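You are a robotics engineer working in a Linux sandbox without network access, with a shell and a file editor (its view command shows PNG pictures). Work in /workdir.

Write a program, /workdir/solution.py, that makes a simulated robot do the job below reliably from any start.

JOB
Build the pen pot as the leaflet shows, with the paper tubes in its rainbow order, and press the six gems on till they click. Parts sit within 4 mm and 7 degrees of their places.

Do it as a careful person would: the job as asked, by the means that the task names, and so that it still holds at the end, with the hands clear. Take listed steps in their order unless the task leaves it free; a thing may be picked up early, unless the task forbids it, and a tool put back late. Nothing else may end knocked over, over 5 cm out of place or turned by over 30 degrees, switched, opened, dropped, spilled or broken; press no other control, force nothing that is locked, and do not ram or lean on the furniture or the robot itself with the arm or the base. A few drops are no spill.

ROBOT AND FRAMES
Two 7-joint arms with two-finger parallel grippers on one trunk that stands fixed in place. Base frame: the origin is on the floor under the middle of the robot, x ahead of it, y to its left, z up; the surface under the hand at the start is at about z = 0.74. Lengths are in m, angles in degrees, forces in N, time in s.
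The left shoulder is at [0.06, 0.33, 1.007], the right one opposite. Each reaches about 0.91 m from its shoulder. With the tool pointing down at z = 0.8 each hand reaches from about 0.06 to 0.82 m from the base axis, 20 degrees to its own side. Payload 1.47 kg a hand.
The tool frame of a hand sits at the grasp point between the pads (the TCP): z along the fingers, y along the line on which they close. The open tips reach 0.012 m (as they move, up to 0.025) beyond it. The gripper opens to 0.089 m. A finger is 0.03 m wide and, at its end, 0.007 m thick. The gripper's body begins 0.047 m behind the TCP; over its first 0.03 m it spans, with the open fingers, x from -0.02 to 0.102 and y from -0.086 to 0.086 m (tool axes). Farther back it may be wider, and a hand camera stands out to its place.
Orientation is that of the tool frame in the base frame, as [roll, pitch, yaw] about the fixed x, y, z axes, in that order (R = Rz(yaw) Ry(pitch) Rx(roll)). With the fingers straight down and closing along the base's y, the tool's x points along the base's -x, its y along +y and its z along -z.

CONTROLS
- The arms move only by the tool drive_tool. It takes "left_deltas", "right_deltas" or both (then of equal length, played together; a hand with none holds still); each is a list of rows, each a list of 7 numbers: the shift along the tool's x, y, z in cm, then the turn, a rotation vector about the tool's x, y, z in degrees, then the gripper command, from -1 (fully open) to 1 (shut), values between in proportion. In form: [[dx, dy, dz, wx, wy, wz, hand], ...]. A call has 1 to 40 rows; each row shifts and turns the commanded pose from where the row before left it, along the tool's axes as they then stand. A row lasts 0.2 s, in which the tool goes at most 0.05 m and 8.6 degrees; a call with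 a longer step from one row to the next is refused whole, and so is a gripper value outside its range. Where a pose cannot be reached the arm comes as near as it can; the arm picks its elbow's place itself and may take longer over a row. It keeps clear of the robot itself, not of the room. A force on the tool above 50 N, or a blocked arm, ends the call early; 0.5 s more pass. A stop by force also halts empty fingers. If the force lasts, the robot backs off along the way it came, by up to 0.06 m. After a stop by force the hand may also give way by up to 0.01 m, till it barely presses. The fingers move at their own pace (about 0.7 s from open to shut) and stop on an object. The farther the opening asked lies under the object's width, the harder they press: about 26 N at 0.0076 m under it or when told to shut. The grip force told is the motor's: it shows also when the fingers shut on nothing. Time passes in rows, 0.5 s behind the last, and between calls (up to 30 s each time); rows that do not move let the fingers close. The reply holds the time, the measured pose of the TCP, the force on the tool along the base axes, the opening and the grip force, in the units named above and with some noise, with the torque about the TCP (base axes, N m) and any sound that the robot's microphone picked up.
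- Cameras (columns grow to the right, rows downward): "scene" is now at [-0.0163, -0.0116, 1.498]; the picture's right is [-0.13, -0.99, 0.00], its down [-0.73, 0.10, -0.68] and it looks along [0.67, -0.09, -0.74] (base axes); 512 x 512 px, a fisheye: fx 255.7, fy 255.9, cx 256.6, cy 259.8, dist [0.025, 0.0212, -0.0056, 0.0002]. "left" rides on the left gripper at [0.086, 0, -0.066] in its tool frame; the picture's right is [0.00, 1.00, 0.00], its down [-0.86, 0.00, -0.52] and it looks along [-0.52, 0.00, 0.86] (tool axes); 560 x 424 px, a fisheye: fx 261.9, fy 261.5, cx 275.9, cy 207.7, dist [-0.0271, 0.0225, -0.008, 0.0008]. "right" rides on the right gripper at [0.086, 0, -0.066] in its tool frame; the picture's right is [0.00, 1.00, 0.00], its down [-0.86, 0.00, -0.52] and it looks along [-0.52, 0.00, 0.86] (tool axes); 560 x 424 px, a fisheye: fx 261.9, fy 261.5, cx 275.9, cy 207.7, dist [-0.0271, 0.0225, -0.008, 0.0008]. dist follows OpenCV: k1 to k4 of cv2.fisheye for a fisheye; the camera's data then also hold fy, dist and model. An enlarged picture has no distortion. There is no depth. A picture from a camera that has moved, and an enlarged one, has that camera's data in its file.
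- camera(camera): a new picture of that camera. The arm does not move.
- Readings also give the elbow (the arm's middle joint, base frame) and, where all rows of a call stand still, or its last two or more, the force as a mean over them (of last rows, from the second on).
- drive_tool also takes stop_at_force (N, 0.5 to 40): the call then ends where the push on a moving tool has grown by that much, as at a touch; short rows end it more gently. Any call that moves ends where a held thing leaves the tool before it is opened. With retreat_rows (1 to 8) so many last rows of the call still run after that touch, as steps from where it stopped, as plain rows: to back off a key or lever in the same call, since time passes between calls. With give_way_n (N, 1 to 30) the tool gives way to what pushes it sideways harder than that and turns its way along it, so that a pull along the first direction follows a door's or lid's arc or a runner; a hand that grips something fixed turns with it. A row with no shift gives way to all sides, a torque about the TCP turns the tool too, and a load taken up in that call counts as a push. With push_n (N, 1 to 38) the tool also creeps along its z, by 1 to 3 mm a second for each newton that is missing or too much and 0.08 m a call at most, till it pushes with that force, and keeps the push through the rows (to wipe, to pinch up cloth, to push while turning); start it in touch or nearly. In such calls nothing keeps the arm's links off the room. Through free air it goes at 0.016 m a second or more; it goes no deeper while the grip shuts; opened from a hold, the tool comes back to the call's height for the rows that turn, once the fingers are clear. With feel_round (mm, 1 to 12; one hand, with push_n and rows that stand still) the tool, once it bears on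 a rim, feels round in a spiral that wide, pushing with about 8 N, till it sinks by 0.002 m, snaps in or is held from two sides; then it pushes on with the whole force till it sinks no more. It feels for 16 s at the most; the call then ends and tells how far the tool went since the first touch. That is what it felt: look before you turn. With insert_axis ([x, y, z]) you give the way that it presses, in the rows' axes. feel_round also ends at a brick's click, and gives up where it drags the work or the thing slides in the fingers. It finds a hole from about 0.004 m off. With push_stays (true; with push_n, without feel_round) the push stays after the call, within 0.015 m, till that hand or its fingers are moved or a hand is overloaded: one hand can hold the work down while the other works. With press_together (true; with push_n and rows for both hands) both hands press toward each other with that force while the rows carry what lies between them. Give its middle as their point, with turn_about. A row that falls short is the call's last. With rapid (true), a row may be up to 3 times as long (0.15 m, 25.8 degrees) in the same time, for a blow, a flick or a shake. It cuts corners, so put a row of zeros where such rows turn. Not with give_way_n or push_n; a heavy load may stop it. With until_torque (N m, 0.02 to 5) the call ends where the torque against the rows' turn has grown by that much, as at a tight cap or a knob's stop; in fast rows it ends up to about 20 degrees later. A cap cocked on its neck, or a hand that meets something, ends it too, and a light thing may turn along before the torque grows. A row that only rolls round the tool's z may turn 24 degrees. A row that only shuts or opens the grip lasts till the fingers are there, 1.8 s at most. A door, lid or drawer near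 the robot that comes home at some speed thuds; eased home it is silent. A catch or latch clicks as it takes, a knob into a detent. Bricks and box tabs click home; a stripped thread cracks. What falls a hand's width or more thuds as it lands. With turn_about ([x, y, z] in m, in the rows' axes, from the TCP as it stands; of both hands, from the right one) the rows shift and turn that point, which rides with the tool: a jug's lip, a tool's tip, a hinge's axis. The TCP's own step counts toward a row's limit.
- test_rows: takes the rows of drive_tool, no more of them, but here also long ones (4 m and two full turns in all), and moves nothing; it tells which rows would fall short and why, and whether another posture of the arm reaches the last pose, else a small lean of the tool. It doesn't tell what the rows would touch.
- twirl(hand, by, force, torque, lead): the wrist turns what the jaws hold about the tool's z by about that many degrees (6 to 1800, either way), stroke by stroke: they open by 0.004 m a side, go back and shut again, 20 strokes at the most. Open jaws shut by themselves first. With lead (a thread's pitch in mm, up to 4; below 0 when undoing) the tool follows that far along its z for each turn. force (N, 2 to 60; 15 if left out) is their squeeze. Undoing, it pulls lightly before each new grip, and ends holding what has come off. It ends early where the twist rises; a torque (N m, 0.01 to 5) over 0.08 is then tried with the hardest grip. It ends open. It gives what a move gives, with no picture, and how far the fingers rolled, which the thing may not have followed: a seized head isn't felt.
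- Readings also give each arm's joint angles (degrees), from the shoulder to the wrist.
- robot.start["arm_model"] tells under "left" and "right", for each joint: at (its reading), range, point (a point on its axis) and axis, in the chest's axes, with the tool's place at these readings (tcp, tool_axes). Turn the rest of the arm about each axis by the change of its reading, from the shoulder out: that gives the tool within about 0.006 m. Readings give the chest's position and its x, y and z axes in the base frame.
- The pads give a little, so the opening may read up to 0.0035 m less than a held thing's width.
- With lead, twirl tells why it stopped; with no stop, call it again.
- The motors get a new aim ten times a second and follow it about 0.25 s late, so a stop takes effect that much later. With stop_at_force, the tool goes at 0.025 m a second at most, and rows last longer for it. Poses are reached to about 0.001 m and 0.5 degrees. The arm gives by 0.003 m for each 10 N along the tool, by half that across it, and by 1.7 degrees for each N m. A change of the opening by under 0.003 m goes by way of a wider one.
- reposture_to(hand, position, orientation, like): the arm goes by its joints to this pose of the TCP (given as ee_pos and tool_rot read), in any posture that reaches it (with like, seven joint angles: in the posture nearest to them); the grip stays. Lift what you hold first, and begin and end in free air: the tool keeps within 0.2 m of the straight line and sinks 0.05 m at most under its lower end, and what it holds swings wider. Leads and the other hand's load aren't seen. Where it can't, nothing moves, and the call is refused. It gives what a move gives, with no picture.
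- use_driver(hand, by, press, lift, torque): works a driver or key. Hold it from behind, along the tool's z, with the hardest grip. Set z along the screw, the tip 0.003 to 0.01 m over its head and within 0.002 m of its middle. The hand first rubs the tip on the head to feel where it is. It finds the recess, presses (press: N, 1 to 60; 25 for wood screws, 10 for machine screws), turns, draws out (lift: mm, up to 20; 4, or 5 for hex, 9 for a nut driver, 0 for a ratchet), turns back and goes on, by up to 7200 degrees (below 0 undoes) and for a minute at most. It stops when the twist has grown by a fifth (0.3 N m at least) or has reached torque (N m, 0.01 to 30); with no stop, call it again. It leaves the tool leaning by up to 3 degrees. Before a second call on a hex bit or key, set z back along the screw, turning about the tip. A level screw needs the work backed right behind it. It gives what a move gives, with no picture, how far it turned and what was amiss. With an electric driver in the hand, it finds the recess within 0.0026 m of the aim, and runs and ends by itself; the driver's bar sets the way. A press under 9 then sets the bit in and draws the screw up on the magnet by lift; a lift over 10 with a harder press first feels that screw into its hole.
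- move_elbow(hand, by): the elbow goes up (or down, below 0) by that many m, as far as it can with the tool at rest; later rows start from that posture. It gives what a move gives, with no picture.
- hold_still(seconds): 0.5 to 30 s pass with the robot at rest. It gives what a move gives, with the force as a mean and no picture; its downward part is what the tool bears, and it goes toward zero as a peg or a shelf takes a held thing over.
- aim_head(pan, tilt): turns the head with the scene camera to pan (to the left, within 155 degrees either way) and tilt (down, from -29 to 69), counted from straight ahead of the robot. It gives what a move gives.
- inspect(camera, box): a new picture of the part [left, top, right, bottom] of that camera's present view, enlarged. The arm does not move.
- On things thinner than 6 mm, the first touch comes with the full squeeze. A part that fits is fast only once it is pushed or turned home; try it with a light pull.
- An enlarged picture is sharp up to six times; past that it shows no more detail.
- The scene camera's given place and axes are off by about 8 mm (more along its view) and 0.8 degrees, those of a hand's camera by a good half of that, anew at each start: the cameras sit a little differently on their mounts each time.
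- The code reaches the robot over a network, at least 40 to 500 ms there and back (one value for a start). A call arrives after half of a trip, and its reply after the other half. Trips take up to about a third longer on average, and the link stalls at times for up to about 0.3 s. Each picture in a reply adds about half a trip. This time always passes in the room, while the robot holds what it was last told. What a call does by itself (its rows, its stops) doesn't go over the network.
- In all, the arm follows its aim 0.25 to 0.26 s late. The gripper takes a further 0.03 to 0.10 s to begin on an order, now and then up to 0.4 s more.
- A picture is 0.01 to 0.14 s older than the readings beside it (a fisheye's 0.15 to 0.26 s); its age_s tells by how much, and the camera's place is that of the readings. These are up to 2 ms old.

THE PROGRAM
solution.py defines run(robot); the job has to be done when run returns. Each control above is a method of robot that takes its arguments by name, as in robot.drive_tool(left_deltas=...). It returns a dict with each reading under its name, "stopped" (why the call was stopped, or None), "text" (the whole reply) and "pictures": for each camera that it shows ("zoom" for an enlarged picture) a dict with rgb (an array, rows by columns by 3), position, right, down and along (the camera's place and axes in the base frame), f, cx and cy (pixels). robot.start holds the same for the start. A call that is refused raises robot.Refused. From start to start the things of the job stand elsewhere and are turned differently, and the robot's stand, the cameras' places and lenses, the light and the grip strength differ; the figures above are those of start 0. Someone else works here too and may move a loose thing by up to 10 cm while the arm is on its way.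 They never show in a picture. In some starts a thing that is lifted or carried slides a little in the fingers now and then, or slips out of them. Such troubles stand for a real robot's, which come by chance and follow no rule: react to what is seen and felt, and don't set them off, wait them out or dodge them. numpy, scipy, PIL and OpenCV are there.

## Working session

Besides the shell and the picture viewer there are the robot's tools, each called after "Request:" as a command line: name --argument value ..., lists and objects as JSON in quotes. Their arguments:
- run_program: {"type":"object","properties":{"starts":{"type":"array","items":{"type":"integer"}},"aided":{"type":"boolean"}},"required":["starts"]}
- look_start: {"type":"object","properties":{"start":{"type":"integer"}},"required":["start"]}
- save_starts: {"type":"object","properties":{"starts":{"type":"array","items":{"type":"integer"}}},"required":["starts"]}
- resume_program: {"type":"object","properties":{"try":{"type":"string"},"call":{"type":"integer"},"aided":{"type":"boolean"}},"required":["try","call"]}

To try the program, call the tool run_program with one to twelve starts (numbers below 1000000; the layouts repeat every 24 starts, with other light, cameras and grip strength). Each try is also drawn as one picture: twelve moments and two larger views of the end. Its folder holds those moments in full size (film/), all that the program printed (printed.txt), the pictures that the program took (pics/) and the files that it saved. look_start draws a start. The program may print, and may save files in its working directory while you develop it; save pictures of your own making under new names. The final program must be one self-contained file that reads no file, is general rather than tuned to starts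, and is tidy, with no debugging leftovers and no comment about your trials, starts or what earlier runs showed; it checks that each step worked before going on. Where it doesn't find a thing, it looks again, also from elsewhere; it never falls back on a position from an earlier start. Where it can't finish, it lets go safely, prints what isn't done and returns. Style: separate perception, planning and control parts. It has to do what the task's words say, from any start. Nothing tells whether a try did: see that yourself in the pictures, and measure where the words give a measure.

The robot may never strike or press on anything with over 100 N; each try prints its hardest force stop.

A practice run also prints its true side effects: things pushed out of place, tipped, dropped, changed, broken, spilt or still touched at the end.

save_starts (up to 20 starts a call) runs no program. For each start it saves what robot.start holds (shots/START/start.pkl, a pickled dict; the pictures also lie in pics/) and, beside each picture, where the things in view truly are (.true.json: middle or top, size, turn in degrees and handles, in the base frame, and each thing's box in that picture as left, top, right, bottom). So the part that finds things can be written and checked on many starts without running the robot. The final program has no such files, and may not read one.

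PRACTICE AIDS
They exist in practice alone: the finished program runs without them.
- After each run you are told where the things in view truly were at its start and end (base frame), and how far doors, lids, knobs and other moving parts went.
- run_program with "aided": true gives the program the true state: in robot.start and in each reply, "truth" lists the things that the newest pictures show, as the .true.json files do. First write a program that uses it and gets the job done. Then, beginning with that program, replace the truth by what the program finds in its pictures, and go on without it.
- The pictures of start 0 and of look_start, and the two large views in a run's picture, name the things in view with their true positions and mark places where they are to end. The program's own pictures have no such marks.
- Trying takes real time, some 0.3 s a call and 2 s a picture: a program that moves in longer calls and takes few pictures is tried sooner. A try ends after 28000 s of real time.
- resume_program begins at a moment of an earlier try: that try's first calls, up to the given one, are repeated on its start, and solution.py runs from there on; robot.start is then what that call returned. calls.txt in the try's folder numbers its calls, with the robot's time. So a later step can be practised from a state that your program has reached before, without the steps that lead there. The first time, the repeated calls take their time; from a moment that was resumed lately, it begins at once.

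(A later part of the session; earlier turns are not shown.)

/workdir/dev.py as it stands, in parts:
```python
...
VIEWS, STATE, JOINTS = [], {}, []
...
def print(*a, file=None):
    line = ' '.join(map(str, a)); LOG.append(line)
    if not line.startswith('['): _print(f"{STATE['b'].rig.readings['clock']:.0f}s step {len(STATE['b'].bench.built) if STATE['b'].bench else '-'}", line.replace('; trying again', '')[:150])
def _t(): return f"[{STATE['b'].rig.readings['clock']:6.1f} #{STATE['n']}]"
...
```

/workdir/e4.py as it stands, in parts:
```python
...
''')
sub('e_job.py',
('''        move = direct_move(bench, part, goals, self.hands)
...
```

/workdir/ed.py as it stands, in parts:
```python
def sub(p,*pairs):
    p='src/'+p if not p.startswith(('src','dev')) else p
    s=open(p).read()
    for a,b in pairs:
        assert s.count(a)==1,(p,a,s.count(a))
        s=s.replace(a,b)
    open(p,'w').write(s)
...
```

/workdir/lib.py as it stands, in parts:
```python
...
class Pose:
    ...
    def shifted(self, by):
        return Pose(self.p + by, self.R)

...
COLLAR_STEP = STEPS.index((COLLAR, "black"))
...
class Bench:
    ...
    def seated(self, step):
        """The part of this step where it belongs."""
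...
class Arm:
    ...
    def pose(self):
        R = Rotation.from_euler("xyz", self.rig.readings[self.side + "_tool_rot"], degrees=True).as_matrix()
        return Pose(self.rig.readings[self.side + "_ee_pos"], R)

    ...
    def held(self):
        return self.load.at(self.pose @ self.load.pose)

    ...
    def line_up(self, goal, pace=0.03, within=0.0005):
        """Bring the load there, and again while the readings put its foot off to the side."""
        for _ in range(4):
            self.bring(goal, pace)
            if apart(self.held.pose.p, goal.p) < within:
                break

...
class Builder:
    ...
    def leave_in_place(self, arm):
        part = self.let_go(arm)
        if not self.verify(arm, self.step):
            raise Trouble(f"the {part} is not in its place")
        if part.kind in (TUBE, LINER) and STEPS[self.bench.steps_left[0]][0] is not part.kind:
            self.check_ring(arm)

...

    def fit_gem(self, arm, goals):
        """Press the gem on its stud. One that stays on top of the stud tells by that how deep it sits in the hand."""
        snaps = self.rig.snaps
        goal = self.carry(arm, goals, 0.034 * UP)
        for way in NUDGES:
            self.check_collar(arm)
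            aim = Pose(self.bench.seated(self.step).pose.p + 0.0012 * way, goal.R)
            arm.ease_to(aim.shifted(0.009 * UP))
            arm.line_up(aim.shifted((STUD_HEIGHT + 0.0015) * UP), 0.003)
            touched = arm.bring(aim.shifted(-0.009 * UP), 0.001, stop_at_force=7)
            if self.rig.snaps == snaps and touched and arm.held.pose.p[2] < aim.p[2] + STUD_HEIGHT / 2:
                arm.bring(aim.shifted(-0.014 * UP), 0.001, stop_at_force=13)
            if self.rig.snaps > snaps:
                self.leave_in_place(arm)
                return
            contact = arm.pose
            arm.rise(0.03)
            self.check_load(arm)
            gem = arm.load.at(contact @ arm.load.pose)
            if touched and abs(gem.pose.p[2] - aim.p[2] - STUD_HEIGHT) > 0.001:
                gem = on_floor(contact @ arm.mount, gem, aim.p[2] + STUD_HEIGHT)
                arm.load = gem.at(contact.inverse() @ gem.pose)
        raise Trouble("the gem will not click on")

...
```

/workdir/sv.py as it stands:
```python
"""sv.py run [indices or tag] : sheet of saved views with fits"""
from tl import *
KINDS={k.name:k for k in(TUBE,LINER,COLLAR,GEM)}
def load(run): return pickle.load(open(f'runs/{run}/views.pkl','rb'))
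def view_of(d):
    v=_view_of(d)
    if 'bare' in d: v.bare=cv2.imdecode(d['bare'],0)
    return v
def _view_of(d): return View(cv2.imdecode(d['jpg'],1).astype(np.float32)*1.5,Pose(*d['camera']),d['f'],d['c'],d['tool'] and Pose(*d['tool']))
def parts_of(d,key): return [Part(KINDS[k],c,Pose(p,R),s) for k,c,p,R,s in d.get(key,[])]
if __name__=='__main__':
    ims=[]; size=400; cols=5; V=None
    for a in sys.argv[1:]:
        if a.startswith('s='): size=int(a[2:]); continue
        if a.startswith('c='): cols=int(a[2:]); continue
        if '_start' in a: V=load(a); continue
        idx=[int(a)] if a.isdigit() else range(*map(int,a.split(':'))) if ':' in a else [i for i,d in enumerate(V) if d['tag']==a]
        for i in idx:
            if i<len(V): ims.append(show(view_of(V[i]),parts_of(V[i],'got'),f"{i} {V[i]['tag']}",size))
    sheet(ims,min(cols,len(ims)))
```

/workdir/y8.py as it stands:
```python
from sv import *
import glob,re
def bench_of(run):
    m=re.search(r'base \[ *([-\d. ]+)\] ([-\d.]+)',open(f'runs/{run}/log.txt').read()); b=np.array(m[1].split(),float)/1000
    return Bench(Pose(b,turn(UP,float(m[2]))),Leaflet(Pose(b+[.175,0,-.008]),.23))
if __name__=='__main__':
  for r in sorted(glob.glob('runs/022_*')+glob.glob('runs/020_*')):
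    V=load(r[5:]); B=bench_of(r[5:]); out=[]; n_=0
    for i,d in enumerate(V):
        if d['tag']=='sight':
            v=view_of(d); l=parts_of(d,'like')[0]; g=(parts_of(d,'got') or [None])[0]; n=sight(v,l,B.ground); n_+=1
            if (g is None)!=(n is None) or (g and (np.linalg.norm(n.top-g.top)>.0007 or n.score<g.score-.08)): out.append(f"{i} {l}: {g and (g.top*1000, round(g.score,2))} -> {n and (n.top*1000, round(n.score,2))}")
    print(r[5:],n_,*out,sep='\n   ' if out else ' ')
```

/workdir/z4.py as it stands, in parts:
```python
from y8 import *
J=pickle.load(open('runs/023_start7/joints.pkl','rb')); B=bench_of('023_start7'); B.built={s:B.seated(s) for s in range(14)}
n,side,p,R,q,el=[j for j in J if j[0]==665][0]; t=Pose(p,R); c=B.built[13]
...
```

```bash
cd /workdir && cat > a7.py <<'EOF'
from y8 import *
for r in sorted(glob.glob('runs/02[5-9]_*')+glob.glob('runs/03[12]_*')):
    L=open(r+'/log.txt').read().split('\n'); J={j[0]:j for j in pickle.load(open(r+'/joints.pkl','rb'))}; b=bench_of(r[5:]).base.p
    for i,l in enumerate(L):
        if 'slipped' in l:
            k=max(j for j in range(i) if L[j].startswith('[')); n=int(re.search(r'#(\d+)',L[k])[1]); row=re.search(r'row (\d+)',L[k])
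            t=max(j for j in range(i) if 'took' in L[j]); m=int(re.search(r'#(\d+)',L[t])[1])
            tm=lambda j:float(L[j][1:7])
            new=[x for x in L[i:i+12] if 'NEW' in x]
            f=lambda n:(np.round((J[n][2]-b)*1000).astype(int) if n in J else None)
            print(r[5:],l[4:l.index(' slipped')],'from',f(m),'stop',f(n),f'dt {tm(k)-tm(t):.1f} calls {n-m} row',row and row[1],[ (np.round(np.array(a.split(),float)-b[:2]*1000)) for x in new[:1] for a in re.findall(r'\[([-\d. ]+)\]',x[x.index('NEW'):].split('GONE')[0])][:2])
EOF
python a7.py
```

```text
025_start10 yellow tube from [ 60 140 111] stop [ -8  98 240] dt 2.5 calls 1 row 3 [array([ 66., 144.])]
025_start10 gem from [ 156 -290   21] stop [ 96 -24 178] dt 3.1 calls 1 row 9 [array([ 121., -124.])]
025_start10 gem from [ 117 -122   30] stop [ 91 -84 179] dt 2.2 calls 1 row 4 [array([117., -91.])]
025_start10 gem from [-118   -4   27] stop [-118   -6  176] dt 1.5 calls 1 row 1 [array([-119.,   -4.])]
025_start31 yellow tube from [  -8 -206  110] stop [  -1 -171  238] dt 2.4 calls 1 row 2 [array([  12., -261.])]
025_start31 collar from [-76 348  36] stop [  8  56 165] dt 3.8 calls 1 row 9 [array([-73., 282.])]
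025_start31 gem from [ 124 -323   30] stop [ 27  16 179] dt 4.4 calls 1 row 18 []
025_start31 gem from [-120  -54   27] stop [-28  14 176] dt 2.9 calls 1 row 8 []
025_start31 gem from [-200 -192   23] stop [-49 -17 181] dt 3.6 calls 1 row 8 []
025_start31 gem from [-114  -82   28] stop [-24  15 177] dt 2.8 calls 1 row 7 []
025_start32 purple tube from [  -8 -272  109] stop [ 80  -2 238] dt 3.5 calls 1 row 9 []
025_start32 purple tube from [ -8 271 110] stop [  1 194 240] dt 2.5 calls 1 row 3 [array([-19., 215.])]
025_start32 orange tube from [ 62 206 109] stop [ 62 206 238] dt 1.8 calls 1 row 1 [array([ 59., 204.])]
025_start32 gem from [ -55 -309   28] stop [ -6 -67 177] dt 3.4 calls 1 row 9 [array([142., -86.]), array([ -22., -129.])]
025_start32 gem from [  32 -223   30] stop [  32 -222  165] dt 1.9 calls 1 row 1 [array([  39., -219.])]
025_start32 gem from [ -86 -322   27] stop [ -32 -141  170] dt 3.8 calls 1 row 7 [array([ -52., -230.])]
025_start9 green tube from [ -8 144 111] stop [ 39   0 242] dt 3.2 calls 1 row 10 [array([ -17., -186.])]
025_start9 purple tube from [-10 271 110] stop [ 18  38 245] dt 3.4 calls 1 row 7 [array([  8., 133.])]
025_start9 purple tube from [  6 136 111] stop [ 18  40 241] dt 2.5 calls 1 row 6 [array([-132.,  130.])]Traceback (most recent call last):
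  File "/workdir/a7.py", line 3, in <module>
    L=open(r+'/log.txt').read().split('\n'); J={j[0]:j for j in pickle.load(open(r+'/joints.pkl','rb'))}; b=bench_of(r[5:]).base.p
      ~~~~^^^^^^^^^^^^^^
FileNotFoundError: [Errno 2] No such file or directory: 'runs/026_start0/log.txt'
```

```bash
cd /workdir && sed -i "s/runs\/02\[5-9\]_\*/runs\/02[89]_*/" a7.py && python a7.py
```

```text
028_start7 yellow tube from [  -7 -206  110] stop [ 34 -21 237] dt 3.1 calls 1 row 11 [array([  1., -62.])]
028_start9 collar from [  8 331  36] stop [ -8 -25 170] dt 4.0 calls 1 row 15 [array([10., 83.])]
029_start48 red tube from [ -9 202 112] stop [ -4 139 240] dt 2.1 calls 1 row 8 [array([ -4., 203.])]
029_start48 blue tube from [ 60 272 112] stop [-44 -18 242] dt 3.6 calls 1 row 15 [array([-37., 100.])]Traceback (most recent call last):
  File "/workdir/a7.py", line 3, in <module>
    L=open(r+'/log.txt').read().split('\n'); J={j[0]:j for j in pickle.load(open(r+'/joints.pkl','rb'))}; b=bench_of(r[5:]).base.p
                                                                                                            ~~~~~~~~^^^^^^^
  File "/workdir/y8.py", line 4, in bench_of
    m=re.search(r'base \[ *([-\d. ]+)\] ([-\d.]+)',open(f'runs/{run}/log.txt').read()); b=np.array(m[1].split(),float)/1000
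                                                                                                   ~^^^
TypeError: 'NoneType' object is not subscriptable
```

```bash
cd /workdir && sed -i "s/^for r in sorted(\(.*\)):$/for r in [x for x in sorted(\1) if 'start52' not in x][3:]:/" a7.py && python a7.py | tail -22
```

```text
028_start9 collar from [  8 331  36] stop [ -8 -25 170] dt 4.0 calls 1 row 15 [array([10., 83.])]
029_start48 red tube from [ -9 202 112] stop [ -4 139 240] dt 2.1 calls 1 row 8 [array([ -4., 203.])]
029_start48 blue tube from [ 60 272 112] stop [-44 -18 242] dt 3.6 calls 1 row 15 [array([-37., 100.])]
029_start59 orange tube from [  -8 -141  110] stop [ 19 -38 238] dt 2.9 calls 1 row 9 [array([ 10., -86.]), array([  -3., -212.])]
031_start75 gem from [  26 -314   31] stop [ 25 -84 180] dt 3.0 calls 1 row 13 [array([  23., -235.])]
031_start77 gem from [  54 -359   31] stop [ 26  12 183] dt 4.5 calls 1 row 18 [array([ 71., -73.])]
031_start79 purple tube from [  -6 -270  111] stop [  10 -223  240] dt 2.2 calls 1 row 7 [array([ -31., -222.])]
031_start79 gem from [ 123 -325   28] stop [ 28 -22 177] dt 4.2 calls 1 row 16 []
031_start82 purple tube from [ -10 -273  111] stop [ -12 -273  241] dt 1.9 calls 1 row 4 [array([ -41., -208.]), array([-199., -201.])]
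031_start82 yellow tube from [  -9 -197  112] stop [-44  26 242] dt 3.8 calls 2 row 9 [array([ -41., -208.])]
032_start100 blue tube from [  60 -271  111] stop [-41 -21 240] dt 3.5 calls 1 row 13 [array([  -3., -112.])]
032_start96 gem from [-140    1   29] stop [ -2  35 177] dt 4.4 calls 1 row 18 [array([-15.,  92.])]
032_start99 gem from [  26 -315   31] stop [  27 -316  180] dt 2.4 calls 1 row 5 [array([  26., -312.])]
```

```bash
cd /workdir && cat > a8.py <<'EOF'
from y8 import *
for r in [x for x in sorted(glob.glob('runs/029_*')+glob.glob('runs/032_*')) if 'start52' not in x]:
    L=open(r+'/log.txt').read().split('\n'); b=bench_of(r[5:]).base.p*1000; tb=np.round((b[:2]+5)/50)*50-5
    g=lambda l:np.array(re.search(r'top\[([-\d. ]+)\]',l)[1].split(),float)[:2]-tb
    f=lambda v:f'({v[0]:4.1f},{v[1]:4.1f})'
    print(r[5:],'base',f(b[:2]-tb),'at',*[f(g(l)) for l in L if re.search('measure_at +collar',l)][-2:],'gems',*[f(g(l)) for l in L if re.search('fit_outline +collar',l)][:7])
EOF
python a8.py
```

```text
029_start48 base ( 0.1, 0.3) at ( 0.4, 0.5) gems ( 0.3, 0.4) ( 0.8, 0.1) ( 2.1,-0.1) ( 3.0, 0.5) ( 3.5, 1.9) ( 3.3, 1.7)
029_start49 base ( 0.0, 0.3) at ( 2.9, 1.1) ( 1.3, 0.4) gems ( 1.3, 0.4) ( 1.9, 0.7) ( 2.2, 0.5) ( 2.4, 0.9) ( 2.4, 1.1) ( 2.2, 1.2) ( 0.9, 1.2)
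029_start50 base ( 0.2, 0.1) at ( 1.7,-0.4) gems ( 1.3,-0.7) ( 2.3,-1.0) ( 2.2,-0.2) ( 2.5,-0.2) ( 1.3,-0.5) ( 0.1,-0.6) ( 0.1,-0.8)
029_start51 base ( 0.1, 0.0) at ( 0.1,-0.5) gems ( 0.4,-0.7) ( 1.2, 0.1) ( 2.1,-0.2) ( 1.4,-0.2) ( 1.8, 0.3) ( 4.3, 0.7)
029_start53 base ( 0.0, 0.3) at ( 0.1, 0.7) gems (-0.5, 0.4) (-0.3, 0.3) ( 0.3, 0.2) ( 1.1, 0.8) ( 1.5, 1.5) ( 1.3, 1.7)
029_start54 base ( 0.0, 0.0) at (-0.9, 0.1) gems (-0.9, 0.0) (-1.2, 0.2) (-0.6, 0.0) (-0.2, 0.2) (-0.9, 0.4) (-0.7,-0.6)
029_start55 base ( 0.0,-0.1) at (-0.5, 0.8) gems (-0.7, 0.6) ( 0.0, 0.2) ( 0.4, 1.2) ( 0.5, 0.6) ( 0.4, 1.1) ( 0.5, 1.1)
029_start56 base (-0.1, 0.2) at (-0.5,-1.1) gems (-0.1,-1.1) ( 0.6,-0.6) ( 0.8, 0.5) ( 2.0, 0.0) ( 1.9, 0.3) ( 2.8,-0.1)
029_start57 base ( 0.1, 0.3) at ( 0.9,-0.1) gems ( 1.1, 0.2) ( 1.1, 0.8) ( 1.4, 0.5) ( 2.4, 1.0) ( 2.6, 1.2) ( 3.1, 1.2)
029_start58 base ( 0.1, 0.1) at (-1.9,-0.4) gems (-1.6,-0.1) (-0.1, 0.5) (-0.5, 1.4) (-0.9, 1.3) (-0.2, 1.2) ( 0.4, 1.7)
029_start59 base (-0.1, 0.2) at ( 0.2,-0.3) gems ( 0.2,-0.3) ( 0.5,-0.3) ( 0.6,-0.1) ( 1.3, 0.2) ( 1.8, 0.5) ( 2.7, 0.5)
032_start100 base ( 0.0, 0.2) at ( 0.3,-0.8) ( 0.6,-0.6) gems ( 0.7,-0.9) ( 1.1,-0.6) ( 0.8, 0.7) ( 1.0, 1.1) ( 1.4, 1.5) ( 2.3, 2.1)
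032_start101 base ( 0.1, 0.0) at (-0.2,-0.3) ( 0.1, 0.0) gems (-0.1,-0.7) ( 0.2,-0.2) (-0.4,-0.2) (-0.9, 0.6) (-0.5, 0.4) ( 0.0, 0.0)
032_start102 base ( 0.1, 0.3) at (-1.2,-0.8) (-1.0,-0.8) gems (-1.2,-1.4) (-1.2,-1.8) (-1.1,-0.1) (-1.1,-0.3) (-0.2,-0.3) ( 0.7,-0.2)
032_start103 base ( 0.1, 0.2) at ( 0.2, 0.6) ( 0.2, 0.5) gems ( 0.1, 0.2) (-0.1, 0.3) ( 0.2, 1.3) ( 1.0, 1.5) ( 1.2, 2.5) ( 1.6, 2.5)
032_start104 base ( 0.0, 0.0) at (-0.7, 0.2) (-0.6, 0.0) gems (-0.3, 0.2) ( 1.0, 1.2) ( 0.8, 1.8) ( 1.1, 1.8) ( 1.6, 1.6) ( 1.8, 0.9)
032_start105 base ( 0.1, 0.4) at (-0.2,-0.2) (-1.1,-0.4) gems ( 0.1, 0.1) ( 0.2,-0.2) ( 1.0, 0.2) ( 1.5, 0.0) ( 1.6,-0.1) ( 2.4,-0.2)
032_start106 base ( 0.0, 0.0) at ( 0.6,-0.3) ( 0.4, 0.0) gems ( 0.6, 0.1) ( 1.5, 0.6) ( 1.2, 1.0) ( 0.9, 1.6) ( 0.7, 1.0) ( 0.7, 0.9)
032_start107 base ( 0.1, 0.3) at ( 0.1,-0.4) ( 0.0,-0.4) gems (-0.2, 0.3) ( 0.9, 0.5) ( 0.3, 1.8) ( 1.8, 1.7) ( 1.7, 0.9) ( 1.9, 0.2)
032_start96 base ( 0.0, 0.1) at (-0.4, 1.3) (-0.7, 1.3) gems (-1.0, 0.7) (-0.6, 1.2) ( 0.4, 1.2) ( 0.4, 1.2) ( 0.3, 0.8) ( 1.0, 0.4)
032_start97 base ( 0.0, 0.4) at ( 0.0, 0.2) ( 0.0, 0.0) gems (-0.2, 0.5) (-0.3, 0.8) (-0.5, 0.7) ( 0.8, 0.9) ( 0.8, 1.1) ( 0.7, 0.7)
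032_start98 base ( 0.1, 0.2) at ( 0.4, 0.0) ( 0.4, 0.1) gems ( 0.5,-0.2) ( 0.5, 0.4) ( 1.5, 0.6) ( 1.5, 0.6) ( 1.6, 0.9) ( 1.9, 1.2)
032_start99 base ( 0.0, 0.2) at ( 0.5,-0.6) ( 0.9,-1.1) gems ( 1.0,-0.3) ( 0.6,-0.2) ( 1.6, 0.3) ( 0.8, 0.6) ( 0.8, 1.6) (-0.2, 2.2)
```

```bash
cd /workdir && python - <<'EOF'
from ed import *
sub('e_job.py',('''            if self.rig.snaps > snaps:
                self.leave_in_place(arm)
''','''            if self.rig.snaps > snaps:
                self.centre_collar(arm)
                self.leave_in_place(arm)
'''),
('''    def fit_gem(self, arm, goals):
''','''    def centre_collar(self, arm):
        """Draw the collar to the middle of its play, by the gem that has just clicked on."""
        collar, gem = self.bench.built[COLLAR_STEP], arm.held.pose
        collar.pose = collar.pose.shifted((self.bench.base.p - collar.top) * (1, 1, 0))
        arm.line_up(gem.shifted((self.bench.seated(self.step).pose.p - gem.p) * (1, 1, 0)), 0.002)

    def fit_gem(self, arm, goals):
'''))
EOF
cat >> dev.py <<'EOF'
_cc = Builder.centre_collar
def centre_collar(self, arm):
    a = arm.held.pose.p; n = STATE['n']; _cc(self, arm); s = self.bench.seated(self.step).pose.p
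    print(_t(), '  centre from', (a - s) * 1000, 'to', (arm.held.pose.p - s) * 1000, 'calls', STATE['n'] - n, 'F', self.rig.readings[arm.side + '_wrist_force'])
Builder.centre_collar = centre_collar
EOF
./build.sh dev.py && python -c "import solution" && awk 'length>120' lib.py | wc -l
```

```text
0
```

Request:
run_program --starts '[120,121,122,123,124,125,126,127,128,129,130,131]'

```text
start 120: the program ran to its end; ended at 754 s after 454 calls; force stops 0; side effects: none; picture: runs/033_start120/film.png
truly, at the start (base frame, m): paper tube middle [0.69, 0.1, 0.795], turned -90.0 degrees; paper tube middle [0.69, -0.245, 0.795], turned -90.0 degrees; paper tube middle [0.76, 0.035, 0.795], turned -90.0 degrees; paper tube middle [0.76, -0.31, 0.795], turned -90.0 degrees; paper tube middle [0.76, 0.165, 0.795], turned -90.0 degrees; paper tube middle [0.69, -0.375, 0.795], turned -90.0 degrees; paper tube middle [0.76, -0.245, 0.795], turned -90.0 degrees; paper tube middle [0.76, 0.1, 0.795], turned -90.0 degrees; paper tube middle [0.69, -0.31, 0.795], turned -90.0 degrees; paper tube middle [0.69, 0.035, 0.795], turned -90.0 degrees; paper tube middle [0.76, -0.375, 0.795], turned -90.0 degrees; paper tube middle [0.69, 0.165, 0.795], turned -90.0 degrees; card liner middle [0.676, 0.254, 0.795], turned -178.0 degrees; stud collar middle [0.793, 0.245, 0.76], turned -180.0 degrees; press-on gem middle [0.649, -0.369, 0.754], turned -109.0 degrees; press-on gem middle [0.568, -0.419, 0.754], turned -146.0 degrees
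truly, at the end (base frame, m): paper tube middle [0.695, -0.074, 0.807], turned -55.0 degrees; paper tube middle [0.71, -0.13, 0.807], turned -101.0 degrees; paper tube middle [0.669, -0.09, 0.807], turned -90.0 degrees; paper tube middle [0.725, -0.104, 0.807], turned -94.0 degrees; paper tube middle [0.669, -0.12, 0.808], turned -100.0 degrees; paper tube middle [0.71, -0.078, 0.807], turned -106.0 degrees; paper tube middle [0.695, -0.134, 0.807], turned -75.0 degrees; paper tube middle [0.68, -0.078, 0.807], turned -87.0 degrees; paper tube middle [0.721, -0.119, 0.807], turned -90.0 degrees; paper tube middle [0.665, -0.104, 0.807], turned -75.0 degrees; paper tube middle [0.721, -0.089, 0.808], turned -88.0 degrees; paper tube middle [0.68, -0.131, 0.807], turned -68.0 degrees; card liner middle [0.696, -0.104, 0.807], turned -166.0 degrees; stud collar middle [0.695, -0.105, 0.856], turned -148.0 degrees; press-on gem middle [0.694, -0.074, 0.869], turned -154.0 degrees; press-on gem middle [0.697, -0.137, 0.869], turned -130.0 degrees
327s step 8 the yellow tube slipped out of the fingers
754s step 20 The pen pot is built.

start 121: the program ran to its end; ended at 1077 s after 606 calls; force stops 0; side effects: none; picture: runs/033_start121/film.png
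truly, at the start (base frame, m): paper tube middle [0.64, 0.15, 0.795], turned -90.0 degrees; paper tube middle [0.64, -0.195, 0.795], turned -90.0 degrees; paper tube middle [0.71, 0.085, 0.795], turned -90.0 degrees; paper tube middle [0.71, -0.26, 0.795], turned -90.0 degrees; paper tube middle [0.71, 0.215, 0.795], turned -90.0 degrees; paper tube middle [0.64, -0.325, 0.795], turned -90.0 degrees; paper tube middle [0.71, -0.195, 0.795], turned -90.0 degrees; paper tube middle [0.71, 0.15, 0.795], turned -90.0 degrees; paper tube middle [0.64, -0.26, 0.795], turned -90.0 degrees; paper tube middle [0.64, 0.085, 0.795], turned -90.0 degrees; paper tube middle [0.71, -0.325, 0.795], turned -90.0 degrees; paper tube middle [0.64, 0.215, 0.795], turned -90.0 degrees; card liner middle [0.658, 0.299, 0.795], turned 9.0 degrees; stud collar middle [0.51, 0.224, 0.76], turned -80.0 degrees; press-on gem middle [0.547, 0.005, 0.754], turned -35.0 degrees; press-on gem middle [0.538, -0.027, 0.754], turned -94.0 degrees
truly, at the end (base frame, m): paper tube middle [0.64, 0.15, 0.795], turned -90.0 degrees; paper tube middle [0.64, -0.195, 0.795], turned -90.0 degrees; paper tube middle [0.71, 0.085, 0.795], turned -90.0 degrees; paper tube middle [0.71, -0.26, 0.795], turned -90.0 degrees; paper tube middle [0.71, 0.215, 0.795], turned -90.0 degrees; paper tube middle [0.64, -0.325, 0.795], turned -90.0 degrees; paper tube middle [0.71, -0.195, 0.795], turned -90.0 degrees; paper tube middle [0.71, 0.15, 0.795], turned -90.0 degrees; paper tube middle [0.64, -0.26, 0.795], turned -90.0 degrees; paper tube middle [0.64, 0.085, 0.795], turned -90.0 degrees; paper tube middle [0.71, -0.325, 0.795], turned -90.0 degrees; paper tube middle [0.64, 0.215, 0.795], turned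 -90.0 degrees; card liner middle [0.658, 0.299, 0.795], turned 9.0 degrees; stud collar middle [0.51, 0.224, 0.76], turned -80.0 degrees; press-on gem middle [0.547, 0.005, 0.754], turned -35.0 degrees; press-on gem middle [0.538, -0.027, 0.754], turned -94.0 degrees
39s step 0 the left hand's camera does not show the base well
95s step 0 the left hand's camera does not show the base well
139s step 0 the left arm did not get through: it fell short
184s step 0 the left arm did not get through: it fell short
227s step 0 the left arm did not get through: it fell short
272s step 0 the left arm did not get through: it fell short
316s step 0 the left arm did not get through: it fell short
360s step 0 the left arm did not get through: it fell short
404s step 0 the left arm did not get through: it fell short
448s step 0 the left arm did not get through: it fell short
495s step 0 the left arm did not get through: it fell short
540s step 0 the left arm did not get through: it fell short
586s step 0 the left arm did not get through: it fell short
631s step 0 the left arm did not get through: it fell short
676s step 0 the left arm did not get through: it fell short
720s step 0 the left arm did not get through: it fell short
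765s step 0 the left arm did not get through: it fell short
810s step 0 the left arm did not get through: it fell short
853s step 0 the left arm did not get through: it fell short
894s step 0 the left arm did not get through: it fell short
939s step 0 the left arm did not get through: it fell short
982s step 0 the left arm did not get through: it fell short
1025s step 0 the left arm did not get through: it fell short
1070s step 0 the left arm did not get through: it fell short
1076s step 0 Not done: red tube, orange tube, yellow tube, green tube, blue tube, purple tube, red tube, orange tube, yellow tube, green tube, blue tube, purple tu

start 122: the program ran to its end; ended at 921 s after 510 calls; force stops 0; side effects: none; picture: runs/033_start122/film.png
truly, at the start (base frame, m): paper tube middle [0.64, 0.15, 0.795], turned -90.0 degrees; paper tube middle [0.64, -0.195, 0.795], turned -90.0 degrees; paper tube middle [0.71, 0.085, 0.795], turned -90.0 degrees; paper tube middle [0.71, -0.26, 0.795], turned -90.0 degrees; paper tube middle [0.71, 0.215, 0.795], turned -90.0 degrees; paper tube middle [0.64, -0.325, 0.795], turned -90.0 degrees; paper tube middle [0.71, -0.195, 0.795], turned -90.0 degrees; paper tube middle [0.71, 0.15, 0.795], turned -90.0 degrees; paper tube middle [0.64, -0.26, 0.795], turned -90.0 degrees; paper tube middle [0.64, 0.085, 0.795], turned -90.0 degrees; paper tube middle [0.71, -0.325, 0.795], turned -90.0 degrees; paper tube middle [0.64, 0.215, 0.795], turned -90.0 degrees; card liner middle [0.469, -0.036, 0.795], turned -66.0 degrees; stud collar middle [0.47, 0.124, 0.76], turned 5.0 degrees; press-on gem middle [0.661, -0.377, 0.754], turned -53.0 degrees; press-on gem middle [0.533, 0.009, 0.754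], turned 80.0 degrees
truly, at the end (base frame, m): paper tube middle [0.645, -0.025, 0.807], turned -90.0 degrees; paper tube middle [0.66, -0.081, 0.807], turned -86.0 degrees; paper tube middle [0.619, -0.04, 0.807], turned -106.0 degrees; paper tube middle [0.675, -0.054, 0.807], turned -94.0 degrees; paper tube middle [0.619, -0.07, 0.807], turned -102.0 degrees; paper tube middle [0.66, -0.029, 0.807], turned -97.0 degrees; paper tube middle [0.645, -0.085, 0.807], turned -105.0 degrees; paper tube middle [0.63, -0.029, 0.807], turned -104.0 degrees; paper tube middle [0.671, -0.069, 0.807], turned -106.0 degrees; paper tube middle [0.615, -0.055, 0.807], turned -104.0 degrees; paper tube middle [0.671, -0.04, 0.807], turned -87.0 degrees; paper tube middle [0.63, -0.081, 0.807], turned -97.0 degrees; card liner middle [0.645, -0.054, 0.807], turned -67.0 degrees; stud collar middle [0.645, -0.055, 0.856], turned -30.0 degrees; press-on gem middle [0.673, -0.04, 0.869], turned -7.0 degrees; press-on gem middle [0.645, -0.087, 0.869], turned 96.0 degrees
217s step 5 the purple tube slipped out of the fingers
398s step 10 the blue tube slipped out of the fingers
459s step 11 the purple tube slipped out of the fingers
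730s step 17 the gem slipped out of the fingers
921s step 20 The pen pot is built.

start 123: the program ran to its end; ended at 774 s after 426 calls; force stops 0; side effects: none; picture: runs/033_start123/film.png
truly, at the start (base frame, m): paper tube middle [0.69, 0.25, 0.795], turned -90.0 degrees; paper tube middle [0.69, -0.095, 0.795], turned -90.0 degrees; paper tube middle [0.76, 0.185, 0.795], turned -90.0 degrees; paper tube middle [0.76, -0.16, 0.795], turned -90.0 degrees; paper tube middle [0.76, 0.315, 0.795], turned -90.0 degrees; paper tube middle [0.69, -0.225, 0.795], turned -90.0 degrees; paper tube middle [0.76, -0.095, 0.795], turned -90.0 degrees; paper tube middle [0.76, 0.25, 0.795], turned -90.0 degrees; paper tube middle [0.69, -0.16, 0.795], turned -90.0 degrees; paper tube middle [0.69, 0.185, 0.795], turned -90.0 degrees; paper tube middle [0.76, -0.225, 0.795], turned -90.0 degrees; paper tube middle [0.69, 0.315, 0.795], turned -90.0 degrees; card liner middle [0.57, 0.264, 0.795], turned -126.0 degrees; stud collar middle [0.531, 0.058, 0.76], turned 126.0 degrees; press-on gem middle [0.491, -0.277, 0.746], turned 162.0 degrees; press-on gem middle [0.713, -0.307, 0.754], turned 41.0 degrees
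truly, at the end (base frame, m): paper tube middle [0.695, 0.075, 0.807], turned -96.0 degrees; paper tube middle [0.709, 0.019, 0.807], turned -75.0 degrees; paper tube middle [0.721, 0.03, 0.807], turned -94.0 degrees; paper tube middle [0.665, 0.046, 0.807], turned -76.0 degrees; paper tube middle [0.721, 0.06, 0.808], turned -95.0 degrees; paper tube middle [0.679, 0.02, 0.807], turned -83.0 degrees; paper tube middle [0.694, 0.015, 0.807], turned -75.0 degrees; paper tube middle [0.68, 0.072, 0.807], turned -79.0 degrees; paper tube middle [0.669, 0.06, 0.807], turned -73.0 degrees; paper tube middle [0.725, 0.045, 0.807], turned -95.0 degrees; paper tube middle [0.669, 0.031, 0.808], turned -78.0 degrees; paper tube middle [0.71, 0.071, 0.807], turned -90.0 degrees; card liner middle [0.695, 0.045, 0.807], turned -140.0 degrees; stud collar middle [0.695, 0.045, 0.856], turned 89.0 degrees; press-on gem middle [0.667, 0.029, 0.869], turned 163.0 degrees; press-on gem middle [0.695, 0.076, 0.869], turned 24.0 degrees
774s step 20 The pen pot is built.

start 124: the program ran to its end; ended at 784 s after 479 calls; force stops 0; side effects: none; picture: runs/033_start124/film.png
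truly, at the start (base frame, m): paper tube middle [0.69, 0.2, 0.795], turned -90.0 degrees; paper tube middle [0.69, -0.145, 0.795], turned -90.0 degrees; paper tube middle [0.76, 0.135, 0.795], turned -90.0 degrees; paper tube middle [0.76, -0.21, 0.795], turned -90.0 degrees; paper tube middle [0.76, 0.265, 0.795], turned -90.0 degrees; paper tube middle [0.69, -0.275, 0.795], turned -90.0 degrees; paper tube middle [0.76, -0.145, 0.795], turned -90.0 degrees; paper tube middle [0.76, 0.2, 0.795], turned -90.0 degrees; paper tube middle [0.69, -0.21, 0.795], turned -90.0 degrees; paper tube middle [0.69, 0.135, 0.795], turned -90.0 degrees; paper tube middle [0.76, -0.275, 0.795], turned -90.0 degrees; paper tube middle [0.69, 0.265, 0.795], turned -90.0 degrees; card liner middle [0.513, -0.094, 0.795], turned 124.0 degrees; stud collar middle [0.536, 0.309, 0.76], turned 121.0 degrees; press-on gem middle [0.678, -0.176, 0.754], turned -19.0 degrees; press-on gem middle [0.713, 0.076, 0.754], turned -27.0 degrees
truly, at the end (base frame, m): paper tube middle [0.695, 0.026, 0.807], turned -97.0 degrees; paper tube middle [0.71, -0.03, 0.808], turned -76.0 degrees; paper tube middle [0.669, 0.011, 0.807], turned -93.0 degrees; paper tube middle [0.669, -0.019, 0.807], turned -107.0 degrees; paper tube middle [0.68, -0.03, 0.807], turned -92.0 degrees; paper tube middle [0.695, -0.034, 0.807], turned -104.0 degrees; paper tube middle [0.68, 0.022, 0.807], turned -88.0 degrees; paper tube middle [0.721, -0.019, 0.807], turned -94.0 degrees; paper tube middle [0.665, -0.004, 0.807], turned -107.0 degrees; paper tube middle [0.721, 0.011, 0.807], turned -137.0 degrees; paper tube middle [0.71, 0.022, 0.808], turned -91.0 degrees; card liner middle [0.694, -0.004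, 0.807], turned 76.0 degrees; stud collar middle [0.695, -0.006, 0.856], turned 149.0 degrees; press-on gem middle [0.722, -0.022, 0.869], turned -64.0 degrees; press-on gem middle [0.695, -0.037, 0.869], turned 2.0 degrees; press-on gem middle [0.668, 0.011, 0.869], turned -75.0 degrees
85s step 0 the gem slipped out of the fingers
784s step 20 The pen pot is built.

start 125: the program ran to its end; ended at 853 s after 443 calls; force stops 0; side effects: none; picture: runs/033_start125/film.png
truly, at the start (base frame, m): paper tube middle [0.69, 0.25, 0.795], turned -90.0 degrees; paper tube middle [0.69, -0.095, 0.795], turned -90.0 degrees; paper tube middle [0.76, 0.185, 0.795], turned -90.0 degrees; paper tube middle [0.76, -0.16, 0.795], turned -90.0 degrees; paper tube middle [0.76, 0.315, 0.795], turned -90.0 degrees; paper tube middle [0.69, -0.225, 0.795], turned -90.0 degrees; paper tube middle [0.76, -0.095, 0.795], turned -90.0 degrees; paper tube middle [0.76, 0.25, 0.795], turned -90.0 degrees; paper tube middle [0.69, -0.16, 0.795], turned -90.0 degrees; paper tube middle [0.69, 0.185, 0.795], turned -90.0 degrees; paper tube middle [0.76, -0.225, 0.795], turned -90.0 degrees; paper tube middle [0.69, 0.315, 0.795], turned -90.0 degrees; card liner middle [0.635, 0.193, 0.795], turned 99.0 degrees; stud collar middle [0.551, 0.107, 0.76], turned 5.0 degrees; press-on gem middle [0.69, -0.029, 0.754], turned 125.0 degrees; press-on gem middle [0.512, -0.171, 0.754], turned 154.0 degrees
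truly, at the end (base frame, m): paper tube middle [0.695, 0.075, 0.807], turned -109.0 degrees; paper tube middle [0.71, 0.019, 0.807], turned -76.0 degrees; paper tube middle [0.721, 0.03, 0.807], turned -87.0 degrees; paper tube middle [0.665, 0.045, 0.807], turned -89.0 degrees; paper tube middle [0.721, 0.06, 0.807], turned -86.0 degrees; paper tube middle [0.68, 0.019, 0.807], turned -87.0 degrees; paper tube middle [0.695, 0.015, 0.807], turned -79.0 degrees; paper tube middle [0.68, 0.071, 0.807], turned -74.0 degrees; paper tube middle [0.669, 0.06, 0.807], turned -93.0 degrees; paper tube middle [0.725, 0.045, 0.807], turned -110.0 degrees; paper tube middle [0.669, 0.03, 0.808], turned -89.0 degrees; paper tube middle [0.71, 0.071, 0.807], turned -88.0 degrees; card liner middle [0.693, 0.045, 0.807], turned 98.0 degrees; stud collar middle [0.696, 0.045, 0.856], turned -28.0 degrees; press-on gem middle [0.669, 0.029, 0.869], turned 125.0 degrees; press-on gem middle [0.694, 0.077, 0.869], turned 169.0 degrees
754s step 19 reposture_to was refused: it found no way there; nothing moved
853s step 20 The pen pot is built.

start 126: the program ran to its end; ended at 843 s after 458 calls; force stops 0; side effects: none; picture: runs/033_start126/film.png
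truly, at the start (base frame, m): paper tube middle [0.59, 0.25, 0.795], turned -90.0 degrees; paper tube middle [0.59, -0.095, 0.795], turned -90.0 degrees; paper tube middle [0.66, 0.185, 0.795], turned -90.0 degrees; paper tube middle [0.66, -0.16, 0.795], turned -90.0 degrees; paper tube middle [0.66, 0.315, 0.795], turned -90.0 degrees; paper tube middle [0.59, -0.225, 0.795], turned -90.0 degrees; paper tube middle [0.66, -0.095, 0.795], turned -90.0 degrees; paper tube middle [0.66, 0.25, 0.795], turned -90.0 degrees; paper tube middle [0.59, -0.16, 0.795], turned -90.0 degrees; paper tube middle [0.59, 0.185, 0.795], turned -90.0 degrees; paper tube middle [0.66, -0.225, 0.795], turned -90.0 degrees; paper tube middle [0.59, 0.315, 0.795], turned -90.0 degrees; card liner middle [0.539, 0.409, 0.795], turned 161.0 degrees; stud collar middle [0.751, 0.33, 0.757], turned -91.0 degrees; press-on gem middle [0.672, 0.042, 0.754], turned 64.0 degrees; press-on gem middle [0.529, 0.154, 0.754], turned 92.0 degrees
truly, at the end (base frame, m): paper tube middle [0.595, 0.015, 0.807], turned -102.0 degrees; paper tube middle [0.61, 0.019, 0.807], turned -86.0 degrees; paper tube middle [0.621, 0.03, 0.807], turned -108.0 degrees; paper tube middle [0.565, 0.045, 0.807], turned -74.0 degrees; paper tube middle [0.58, 0.019, 0.807], turned -71.0 degrees; paper tube middle [0.595, 0.075, 0.807], turned -137.0 degrees; paper tube middle [0.58, 0.071, 0.807], turned -76.0 degrees; paper tube middle [0.569, 0.06, 0.807], turned -92.0 degrees; paper tube middle [0.625, 0.045, 0.807], turned -106.0 degrees; paper tube middle [0.569, 0.03, 0.808], turned -72.0 degrees; paper tube middle [0.61, 0.071, 0.807], turned -108.0 degrees; card liner middle [0.594, 0.044, 0.807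], turned 160.0 degrees; stud collar middle [0.595, 0.045, 0.856], turned -91.0 degrees; press-on gem middle [0.622, 0.029, 0.869], turned 138.0 degrees; press-on gem middle [0.622, 0.06, 0.869], turned 18.0 degrees; press-on gem middle [0.568, 0.061, 0.869], turned 24.0 degrees
522s step 13 the collar slipped out of the fingers
843s step 20 The pen pot is built.

start 127: the program ran to its end; ended at 828 s after 427 calls; force stops 0; side effects: none; picture: runs/033_start127/film.png
truly, at the start (base frame, m): paper tube middle [0.54, 0.15, 0.795], turned -90.0 degrees; paper tube middle [0.54, -0.195, 0.795], turned -90.0 degrees; paper tube middle [0.61, 0.085, 0.795], turned -90.0 degrees; paper tube middle [0.61, -0.26, 0.795], turned -90.0 degrees; paper tube middle [0.61, 0.215, 0.795], turned -90.0 degrees; paper tube middle [0.54, -0.325, 0.795], turned -90.0 degrees; paper tube middle [0.61, -0.195, 0.795], turned -90.0 degrees; paper tube middle [0.61, 0.15, 0.795], turned -90.0 degrees; paper tube middle [0.54, -0.26, 0.795], turned -90.0 degrees; paper tube middle [0.54, 0.085, 0.795], turned -90.0 degrees; paper tube middle [0.61, -0.325, 0.795], turned -90.0 degrees; paper tube middle [0.54, 0.215, 0.795], turned -90.0 degrees; card liner middle [0.444, 0.142, 0.795], turned 66.0 degrees; stud collar middle [0.456, 0.271, 0.76], turned -18.0 degrees; press-on gem middle [0.328, -0.124, 0.746], turned 115.0 degrees; press-on gem middle [0.527, -0.144, 0.754], turned -84.0 degrees
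truly, at the end (base frame, m): paper tube middle [0.545, -0.085, 0.807], turned -106.0 degrees; paper tube middle [0.56, -0.081, 0.807], turned -87.0 degrees; paper tube middle [0.519, -0.04, 0.807], turned -105.0 degrees; paper tube middle [0.515, -0.055, 0.807], turned -74.0 degrees; paper tube middle [0.519, -0.07, 0.807], turned -113.0 degrees; paper tube middle [0.56, -0.029, 0.807], turned -77.0 degrees; paper tube middle [0.545, -0.025, 0.807], turned -70.0 degrees; paper tube middle [0.53, -0.029, 0.807], turned -92.0 degrees; paper tube middle [0.571, -0.07, 0.807], turned -74.0 degrees; paper tube middle [0.575, -0.055, 0.807], turned -76.0 degrees; paper tube middle [0.571, -0.04, 0.807], turned -89.0 degrees; paper tube middle [0.53, -0.081, 0.807], turned -93.0 degrees; card liner middle [0.544, -0.056, 0.807], turned 68.0 degrees; stud collar middle [0.545, -0.054, 0.856], turned -29.0 degrees; press-on gem middle [0.545, -0.023, 0.869], turned 73.0 degrees; press-on gem middle [0.518, -0.039, 0.869], turned 22.0 degrees
524s step 13 the collar slipped out of the fingers
828s step 20 The pen pot is built.

start 128: the program ran to its end; ended at 824 s after 471 calls; force stops 0; side effects: none; picture: runs/033_start128/film.png
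truly, at the start (base frame, m): paper tube middle [0.54, 0.25, 0.795], turned -90.0 degrees; paper tube middle [0.54, -0.095, 0.795], turned -90.0 degrees; paper tube middle [0.61, 0.185, 0.795], turned -90.0 degrees; paper tube middle [0.61, -0.16, 0.795], turned -90.0 degrees; paper tube middle [0.61, 0.315, 0.795], turned -90.0 degrees; paper tube middle [0.54, -0.225, 0.795], turned -90.0 degrees; paper tube middle [0.61, -0.095, 0.795], turned -90.0 degrees; paper tube middle [0.61, 0.25, 0.795], turned -90.0 degrees; paper tube middle [0.54, -0.16, 0.795], turned -90.0 degrees; paper tube middle [0.54, 0.185, 0.795], turned -90.0 degrees; paper tube middle [0.61, -0.225, 0.795], turned -90.0 degrees; paper tube middle [0.54, 0.315, 0.795], turned -90.0 degrees; card liner middle [0.439, 0.292, 0.795], turned 124.0 degrees; stud collar middle [0.395, -0.011, 0.76], turned 37.0 degrees; press-on gem middle [0.579, -0.177, 0.754], turned -140.0 degrees; press-on gem middle [0.644, -0.026, 0.754], turned 19.0 degrees
truly, at the end (base frame, m): paper tube middle [0.545, 0.075, 0.807], turned -79.0 degrees; paper tube middle [0.56, 0.019, 0.807], turned -91.0 degrees; paper tube middle [0.519, 0.06, 0.807], turned -99.0 degrees; paper tube middle [0.575, 0.045, 0.807], turned -72.0 degrees; paper tube middle [0.519, 0.03, 0.807], turned -88.0 degrees; paper tube middle [0.56, 0.071, 0.807], turned -88.0 degrees; paper tube middle [0.545, 0.015, 0.807], turned -81.0 degrees; paper tube middle [0.53, 0.071, 0.807], turned -106.0 degrees; paper tube middle [0.571, 0.03, 0.807], turned -87.0 degrees; paper tube middle [0.515, 0.045, 0.807], turned -95.0 degrees; paper tube middle [0.571, 0.06, 0.808], turned -76.0 degrees; paper tube middle [0.53, 0.019, 0.807],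 turned -103.0 degrees; card liner middle [0.545, 0.045, 0.807], turned 125.0 degrees; stud collar middle [0.545, 0.045, 0.856], turned 31.0 degrees; press-on gem middle [0.573, 0.03, 0.869], turned -126.0 degrees; press-on gem middle [0.546, 0.013, 0.869], turned 20.0 degrees
824s step 20 The pen pot is built.

start 129: the program ran to its end; ended at 806 s after 476 calls; force stops 0; side effects: none; picture: runs/033_start129/film.png
truly, at the start (base frame, m): paper tube middle [0.69, 0.25, 0.795], turned -90.0 degrees; paper tube middle [0.69, -0.095, 0.795], turned -90.0 degrees; paper tube middle [0.76, 0.185, 0.795], turned -90.0 degrees; paper tube middle [0.76, -0.16, 0.795], turned -90.0 degrees; paper tube middle [0.76, 0.315, 0.795], turned -90.0 degrees; paper tube middle [0.69, -0.225, 0.795], turned -90.0 degrees; paper tube middle [0.76, -0.095, 0.795], turned -90.0 degrees; paper tube middle [0.76, 0.25, 0.795], turned -90.0 degrees; paper tube middle [0.69, -0.16, 0.795], turned -90.0 degrees; paper tube middle [0.69, 0.185, 0.795], turned -90.0 degrees; paper tube middle [0.76, -0.225, 0.795], turned -90.0 degrees; paper tube middle [0.69, 0.315, 0.795], turned -90.0 degrees; card liner middle [0.542, 0.171, 0.795], turned -99.0 degrees; stud collar middle [0.713, 0.4, 0.76], turned 89.0 degrees; press-on gem middle [0.548, -0.029, 0.754], turned 103.0 degrees; press-on gem middle [0.602, -0.206, 0.754], turned -158.0 degrees
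truly, at the end (base frame, m): paper tube middle [0.695, 0.014, 0.807], turned -103.0 degrees; paper tube middle [0.721, 0.03, 0.807], turned -108.0 degrees; paper tube middle [0.665, 0.044, 0.807], turned -59.0 degrees; paper tube middle [0.721, 0.059, 0.807], turned -101.0 degrees; paper tube middle [0.68, 0.018, 0.807], turned -70.0 degrees; paper tube middle [0.71, 0.018, 0.807], turned -107.0 degrees; paper tube middle [0.669, 0.059, 0.807], turned -77.0 degrees; paper tube middle [0.726, 0.044, 0.807], turned -106.0 degrees; paper tube middle [0.669, 0.029, 0.807], turned -92.0 degrees; paper tube middle [0.711, 0.07, 0.807], turned -109.0 degrees; card liner middle [0.695, 0.044, 0.807], turned -99.0 degrees; stud collar middle [0.695, 0.045, 0.856], turned 91.0 degrees; press-on gem middle [0.696, 0.013, 0.869], turned 74.0 degrees; press-on gem middle [0.723, 0.03, 0.869], turned -129.0 degrees; press-on gem middle [0.722, 0.061, 0.869], turned -167.0 degrees; press-on gem middle [0.695, 0.076, 0.869], turned 134.0 degrees
713s step 19 the gem slipped out of the fingers
806s step 20 The pen pot is built.

start 130: the program ran to its end; ended at 766 s after 411 calls; force stops 0; side effects: none; picture: runs/033_start130/film.png
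truly, at the start (base frame, m): paper tube middle [0.54, 0.1, 0.795], turned -90.0 degrees; paper tube middle [0.54, -0.245, 0.795], turned -90.0 degrees; paper tube middle [0.61, 0.035, 0.795], turned -90.0 degrees; paper tube middle [0.61, -0.31, 0.795], turned -90.0 degrees; paper tube middle [0.61, 0.165, 0.795], turned -90.0 degrees; paper tube middle [0.54, -0.375, 0.795], turned -90.0 degrees; paper tube middle [0.61, -0.245, 0.795], turned -90.0 degrees; paper tube middle [0.61, 0.1, 0.795], turned -90.0 degrees; paper tube middle [0.54, -0.31, 0.795], turned -90.0 degrees; paper tube middle [0.54, 0.035, 0.795], turned -90.0 degrees; paper tube middle [0.61, -0.375, 0.795], turned -90.0 degrees; paper tube middle [0.54, 0.165, 0.795], turned -90.0 degrees; card liner middle [0.42, -0.025, 0.795], turned -40.0 degrees; stud collar middle [0.474, 0.103, 0.76], turned -94.0 degrees; press-on gem middle [0.437, -0.278, 0.754], turned 71.0 degrees; press-on gem middle [0.411, -0.466, 0.754], turned 39.0 degrees
truly, at the end (base frame, m): paper tube middle [0.545, -0.075, 0.807], turned -75.0 degrees; paper tube middle [0.561, -0.131, 0.807], turned -74.0 degrees; paper tube middle [0.571, -0.12, 0.807], turned -72.0 degrees; paper tube middle [0.516, -0.105, 0.807], turned -106.0 degrees; paper tube middle [0.519, -0.119, 0.807], turned -90.0 degrees; paper tube middle [0.56, -0.079, 0.807], turned -73.0 degrees; paper tube middle [0.545, -0.135, 0.807], turned -76.0 degrees; paper tube middle [0.53, -0.079, 0.807], turned -100.0 degrees; paper tube middle [0.519, -0.09, 0.807], turned -76.0 degrees; paper tube middle [0.575, -0.105, 0.807], turned -72.0 degrees; paper tube middle [0.571, -0.09, 0.807], turned -73.0 degrees; paper tube middle [0.53, -0.131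, 0.807], turned -124.0 degrees; card liner middle [0.546, -0.103, 0.807], turned -39.0 degrees; stud collar middle [0.546, -0.105, 0.856], turned -149.0 degrees; press-on gem middle [0.546, -0.136, 0.869], turned -85.0 degrees; press-on gem middle [0.545, -0.073, 0.869], turned 26.0 degrees
478s step 13 the collar slipped out of the fingers
766s step 20 The pen pot is built.

start 131: the program ran to its end; ended at 881 s after 475 calls; force stops 0; side effects: none; picture: runs/033_start131/film.png
truly, at the start (base frame, m): paper tube middle [0.59, 0.2, 0.795], turned -90.0 degrees; paper tube middle [0.59, -0.145, 0.795], turned -90.0 degrees; paper tube middle [0.66, 0.135, 0.795], turned -90.0 degrees; paper tube middle [0.66, -0.21, 0.795], turned -90.0 degrees; paper tube middle [0.66, 0.265, 0.795], turned -90.0 degrees; paper tube middle [0.59, -0.275, 0.795], turned -90.0 degrees; paper tube middle [0.66, -0.145, 0.795], turned -90.0 degrees; paper tube middle [0.66, 0.2, 0.795], turned -90.0 degrees; paper tube middle [0.59, -0.21, 0.795], turned -90.0 degrees; paper tube middle [0.59, 0.135, 0.795], turned -90.0 degrees; paper tube middle [0.66, -0.275, 0.795], turned -90.0 degrees; paper tube middle [0.59, 0.265, 0.795], turned -90.0 degrees; card liner middle [0.692, -0.04, 0.795], turned -175.0 degrees; stud collar middle [0.439, 0.127, 0.76], turned 174.0 degrees; press-on gem middle [0.692, 0.08, 0.754], turned -144.0 degrees; press-on gem middle [0.616, -0.078, 0.754], turned -179.0 degrees
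truly, at the end (base frame, m): paper tube middle [0.595, 0.025, 0.807], turned -106.0 degrees; paper tube middle [0.61, -0.031, 0.807], turned -94.0 degrees; paper tube middle [0.569, 0.01, 0.807], turned -90.0 degrees; paper tube middle [0.625, -0.005, 0.807], turned -92.0 degrees; paper tube middle [0.569, -0.02, 0.807], turned -90.0 degrees; paper tube middle [0.61, 0.021, 0.807], turned -87.0 degrees; paper tube middle [0.595, -0.035, 0.807], turned -106.0 degrees; paper tube middle [0.58, 0.021, 0.807], turned -89.0 degrees; paper tube middle [0.621, -0.02, 0.807], turned -93.0 degrees; paper tube middle [0.565, -0.005, 0.807], turned -95.0 degrees; paper tube middle [0.621, 0.01, 0.807], turned -86.0 degrees; paper tube middle [0.58, -0.03, 0.807], turned -102.0 degrees; card liner middle [0.593, -0.005, 0.807], turned -144.0 degrees; stud collar middle [0.594, -0.005, 0.856], turned 150.0 degrees; press-on gem middle [0.622, -0.02, 0.869], turned -98.0 degrees; press-on gem middle [0.594, -0.036, 0.869], turned 166.0 degrees
881s step 20 The pen pot is built.
```

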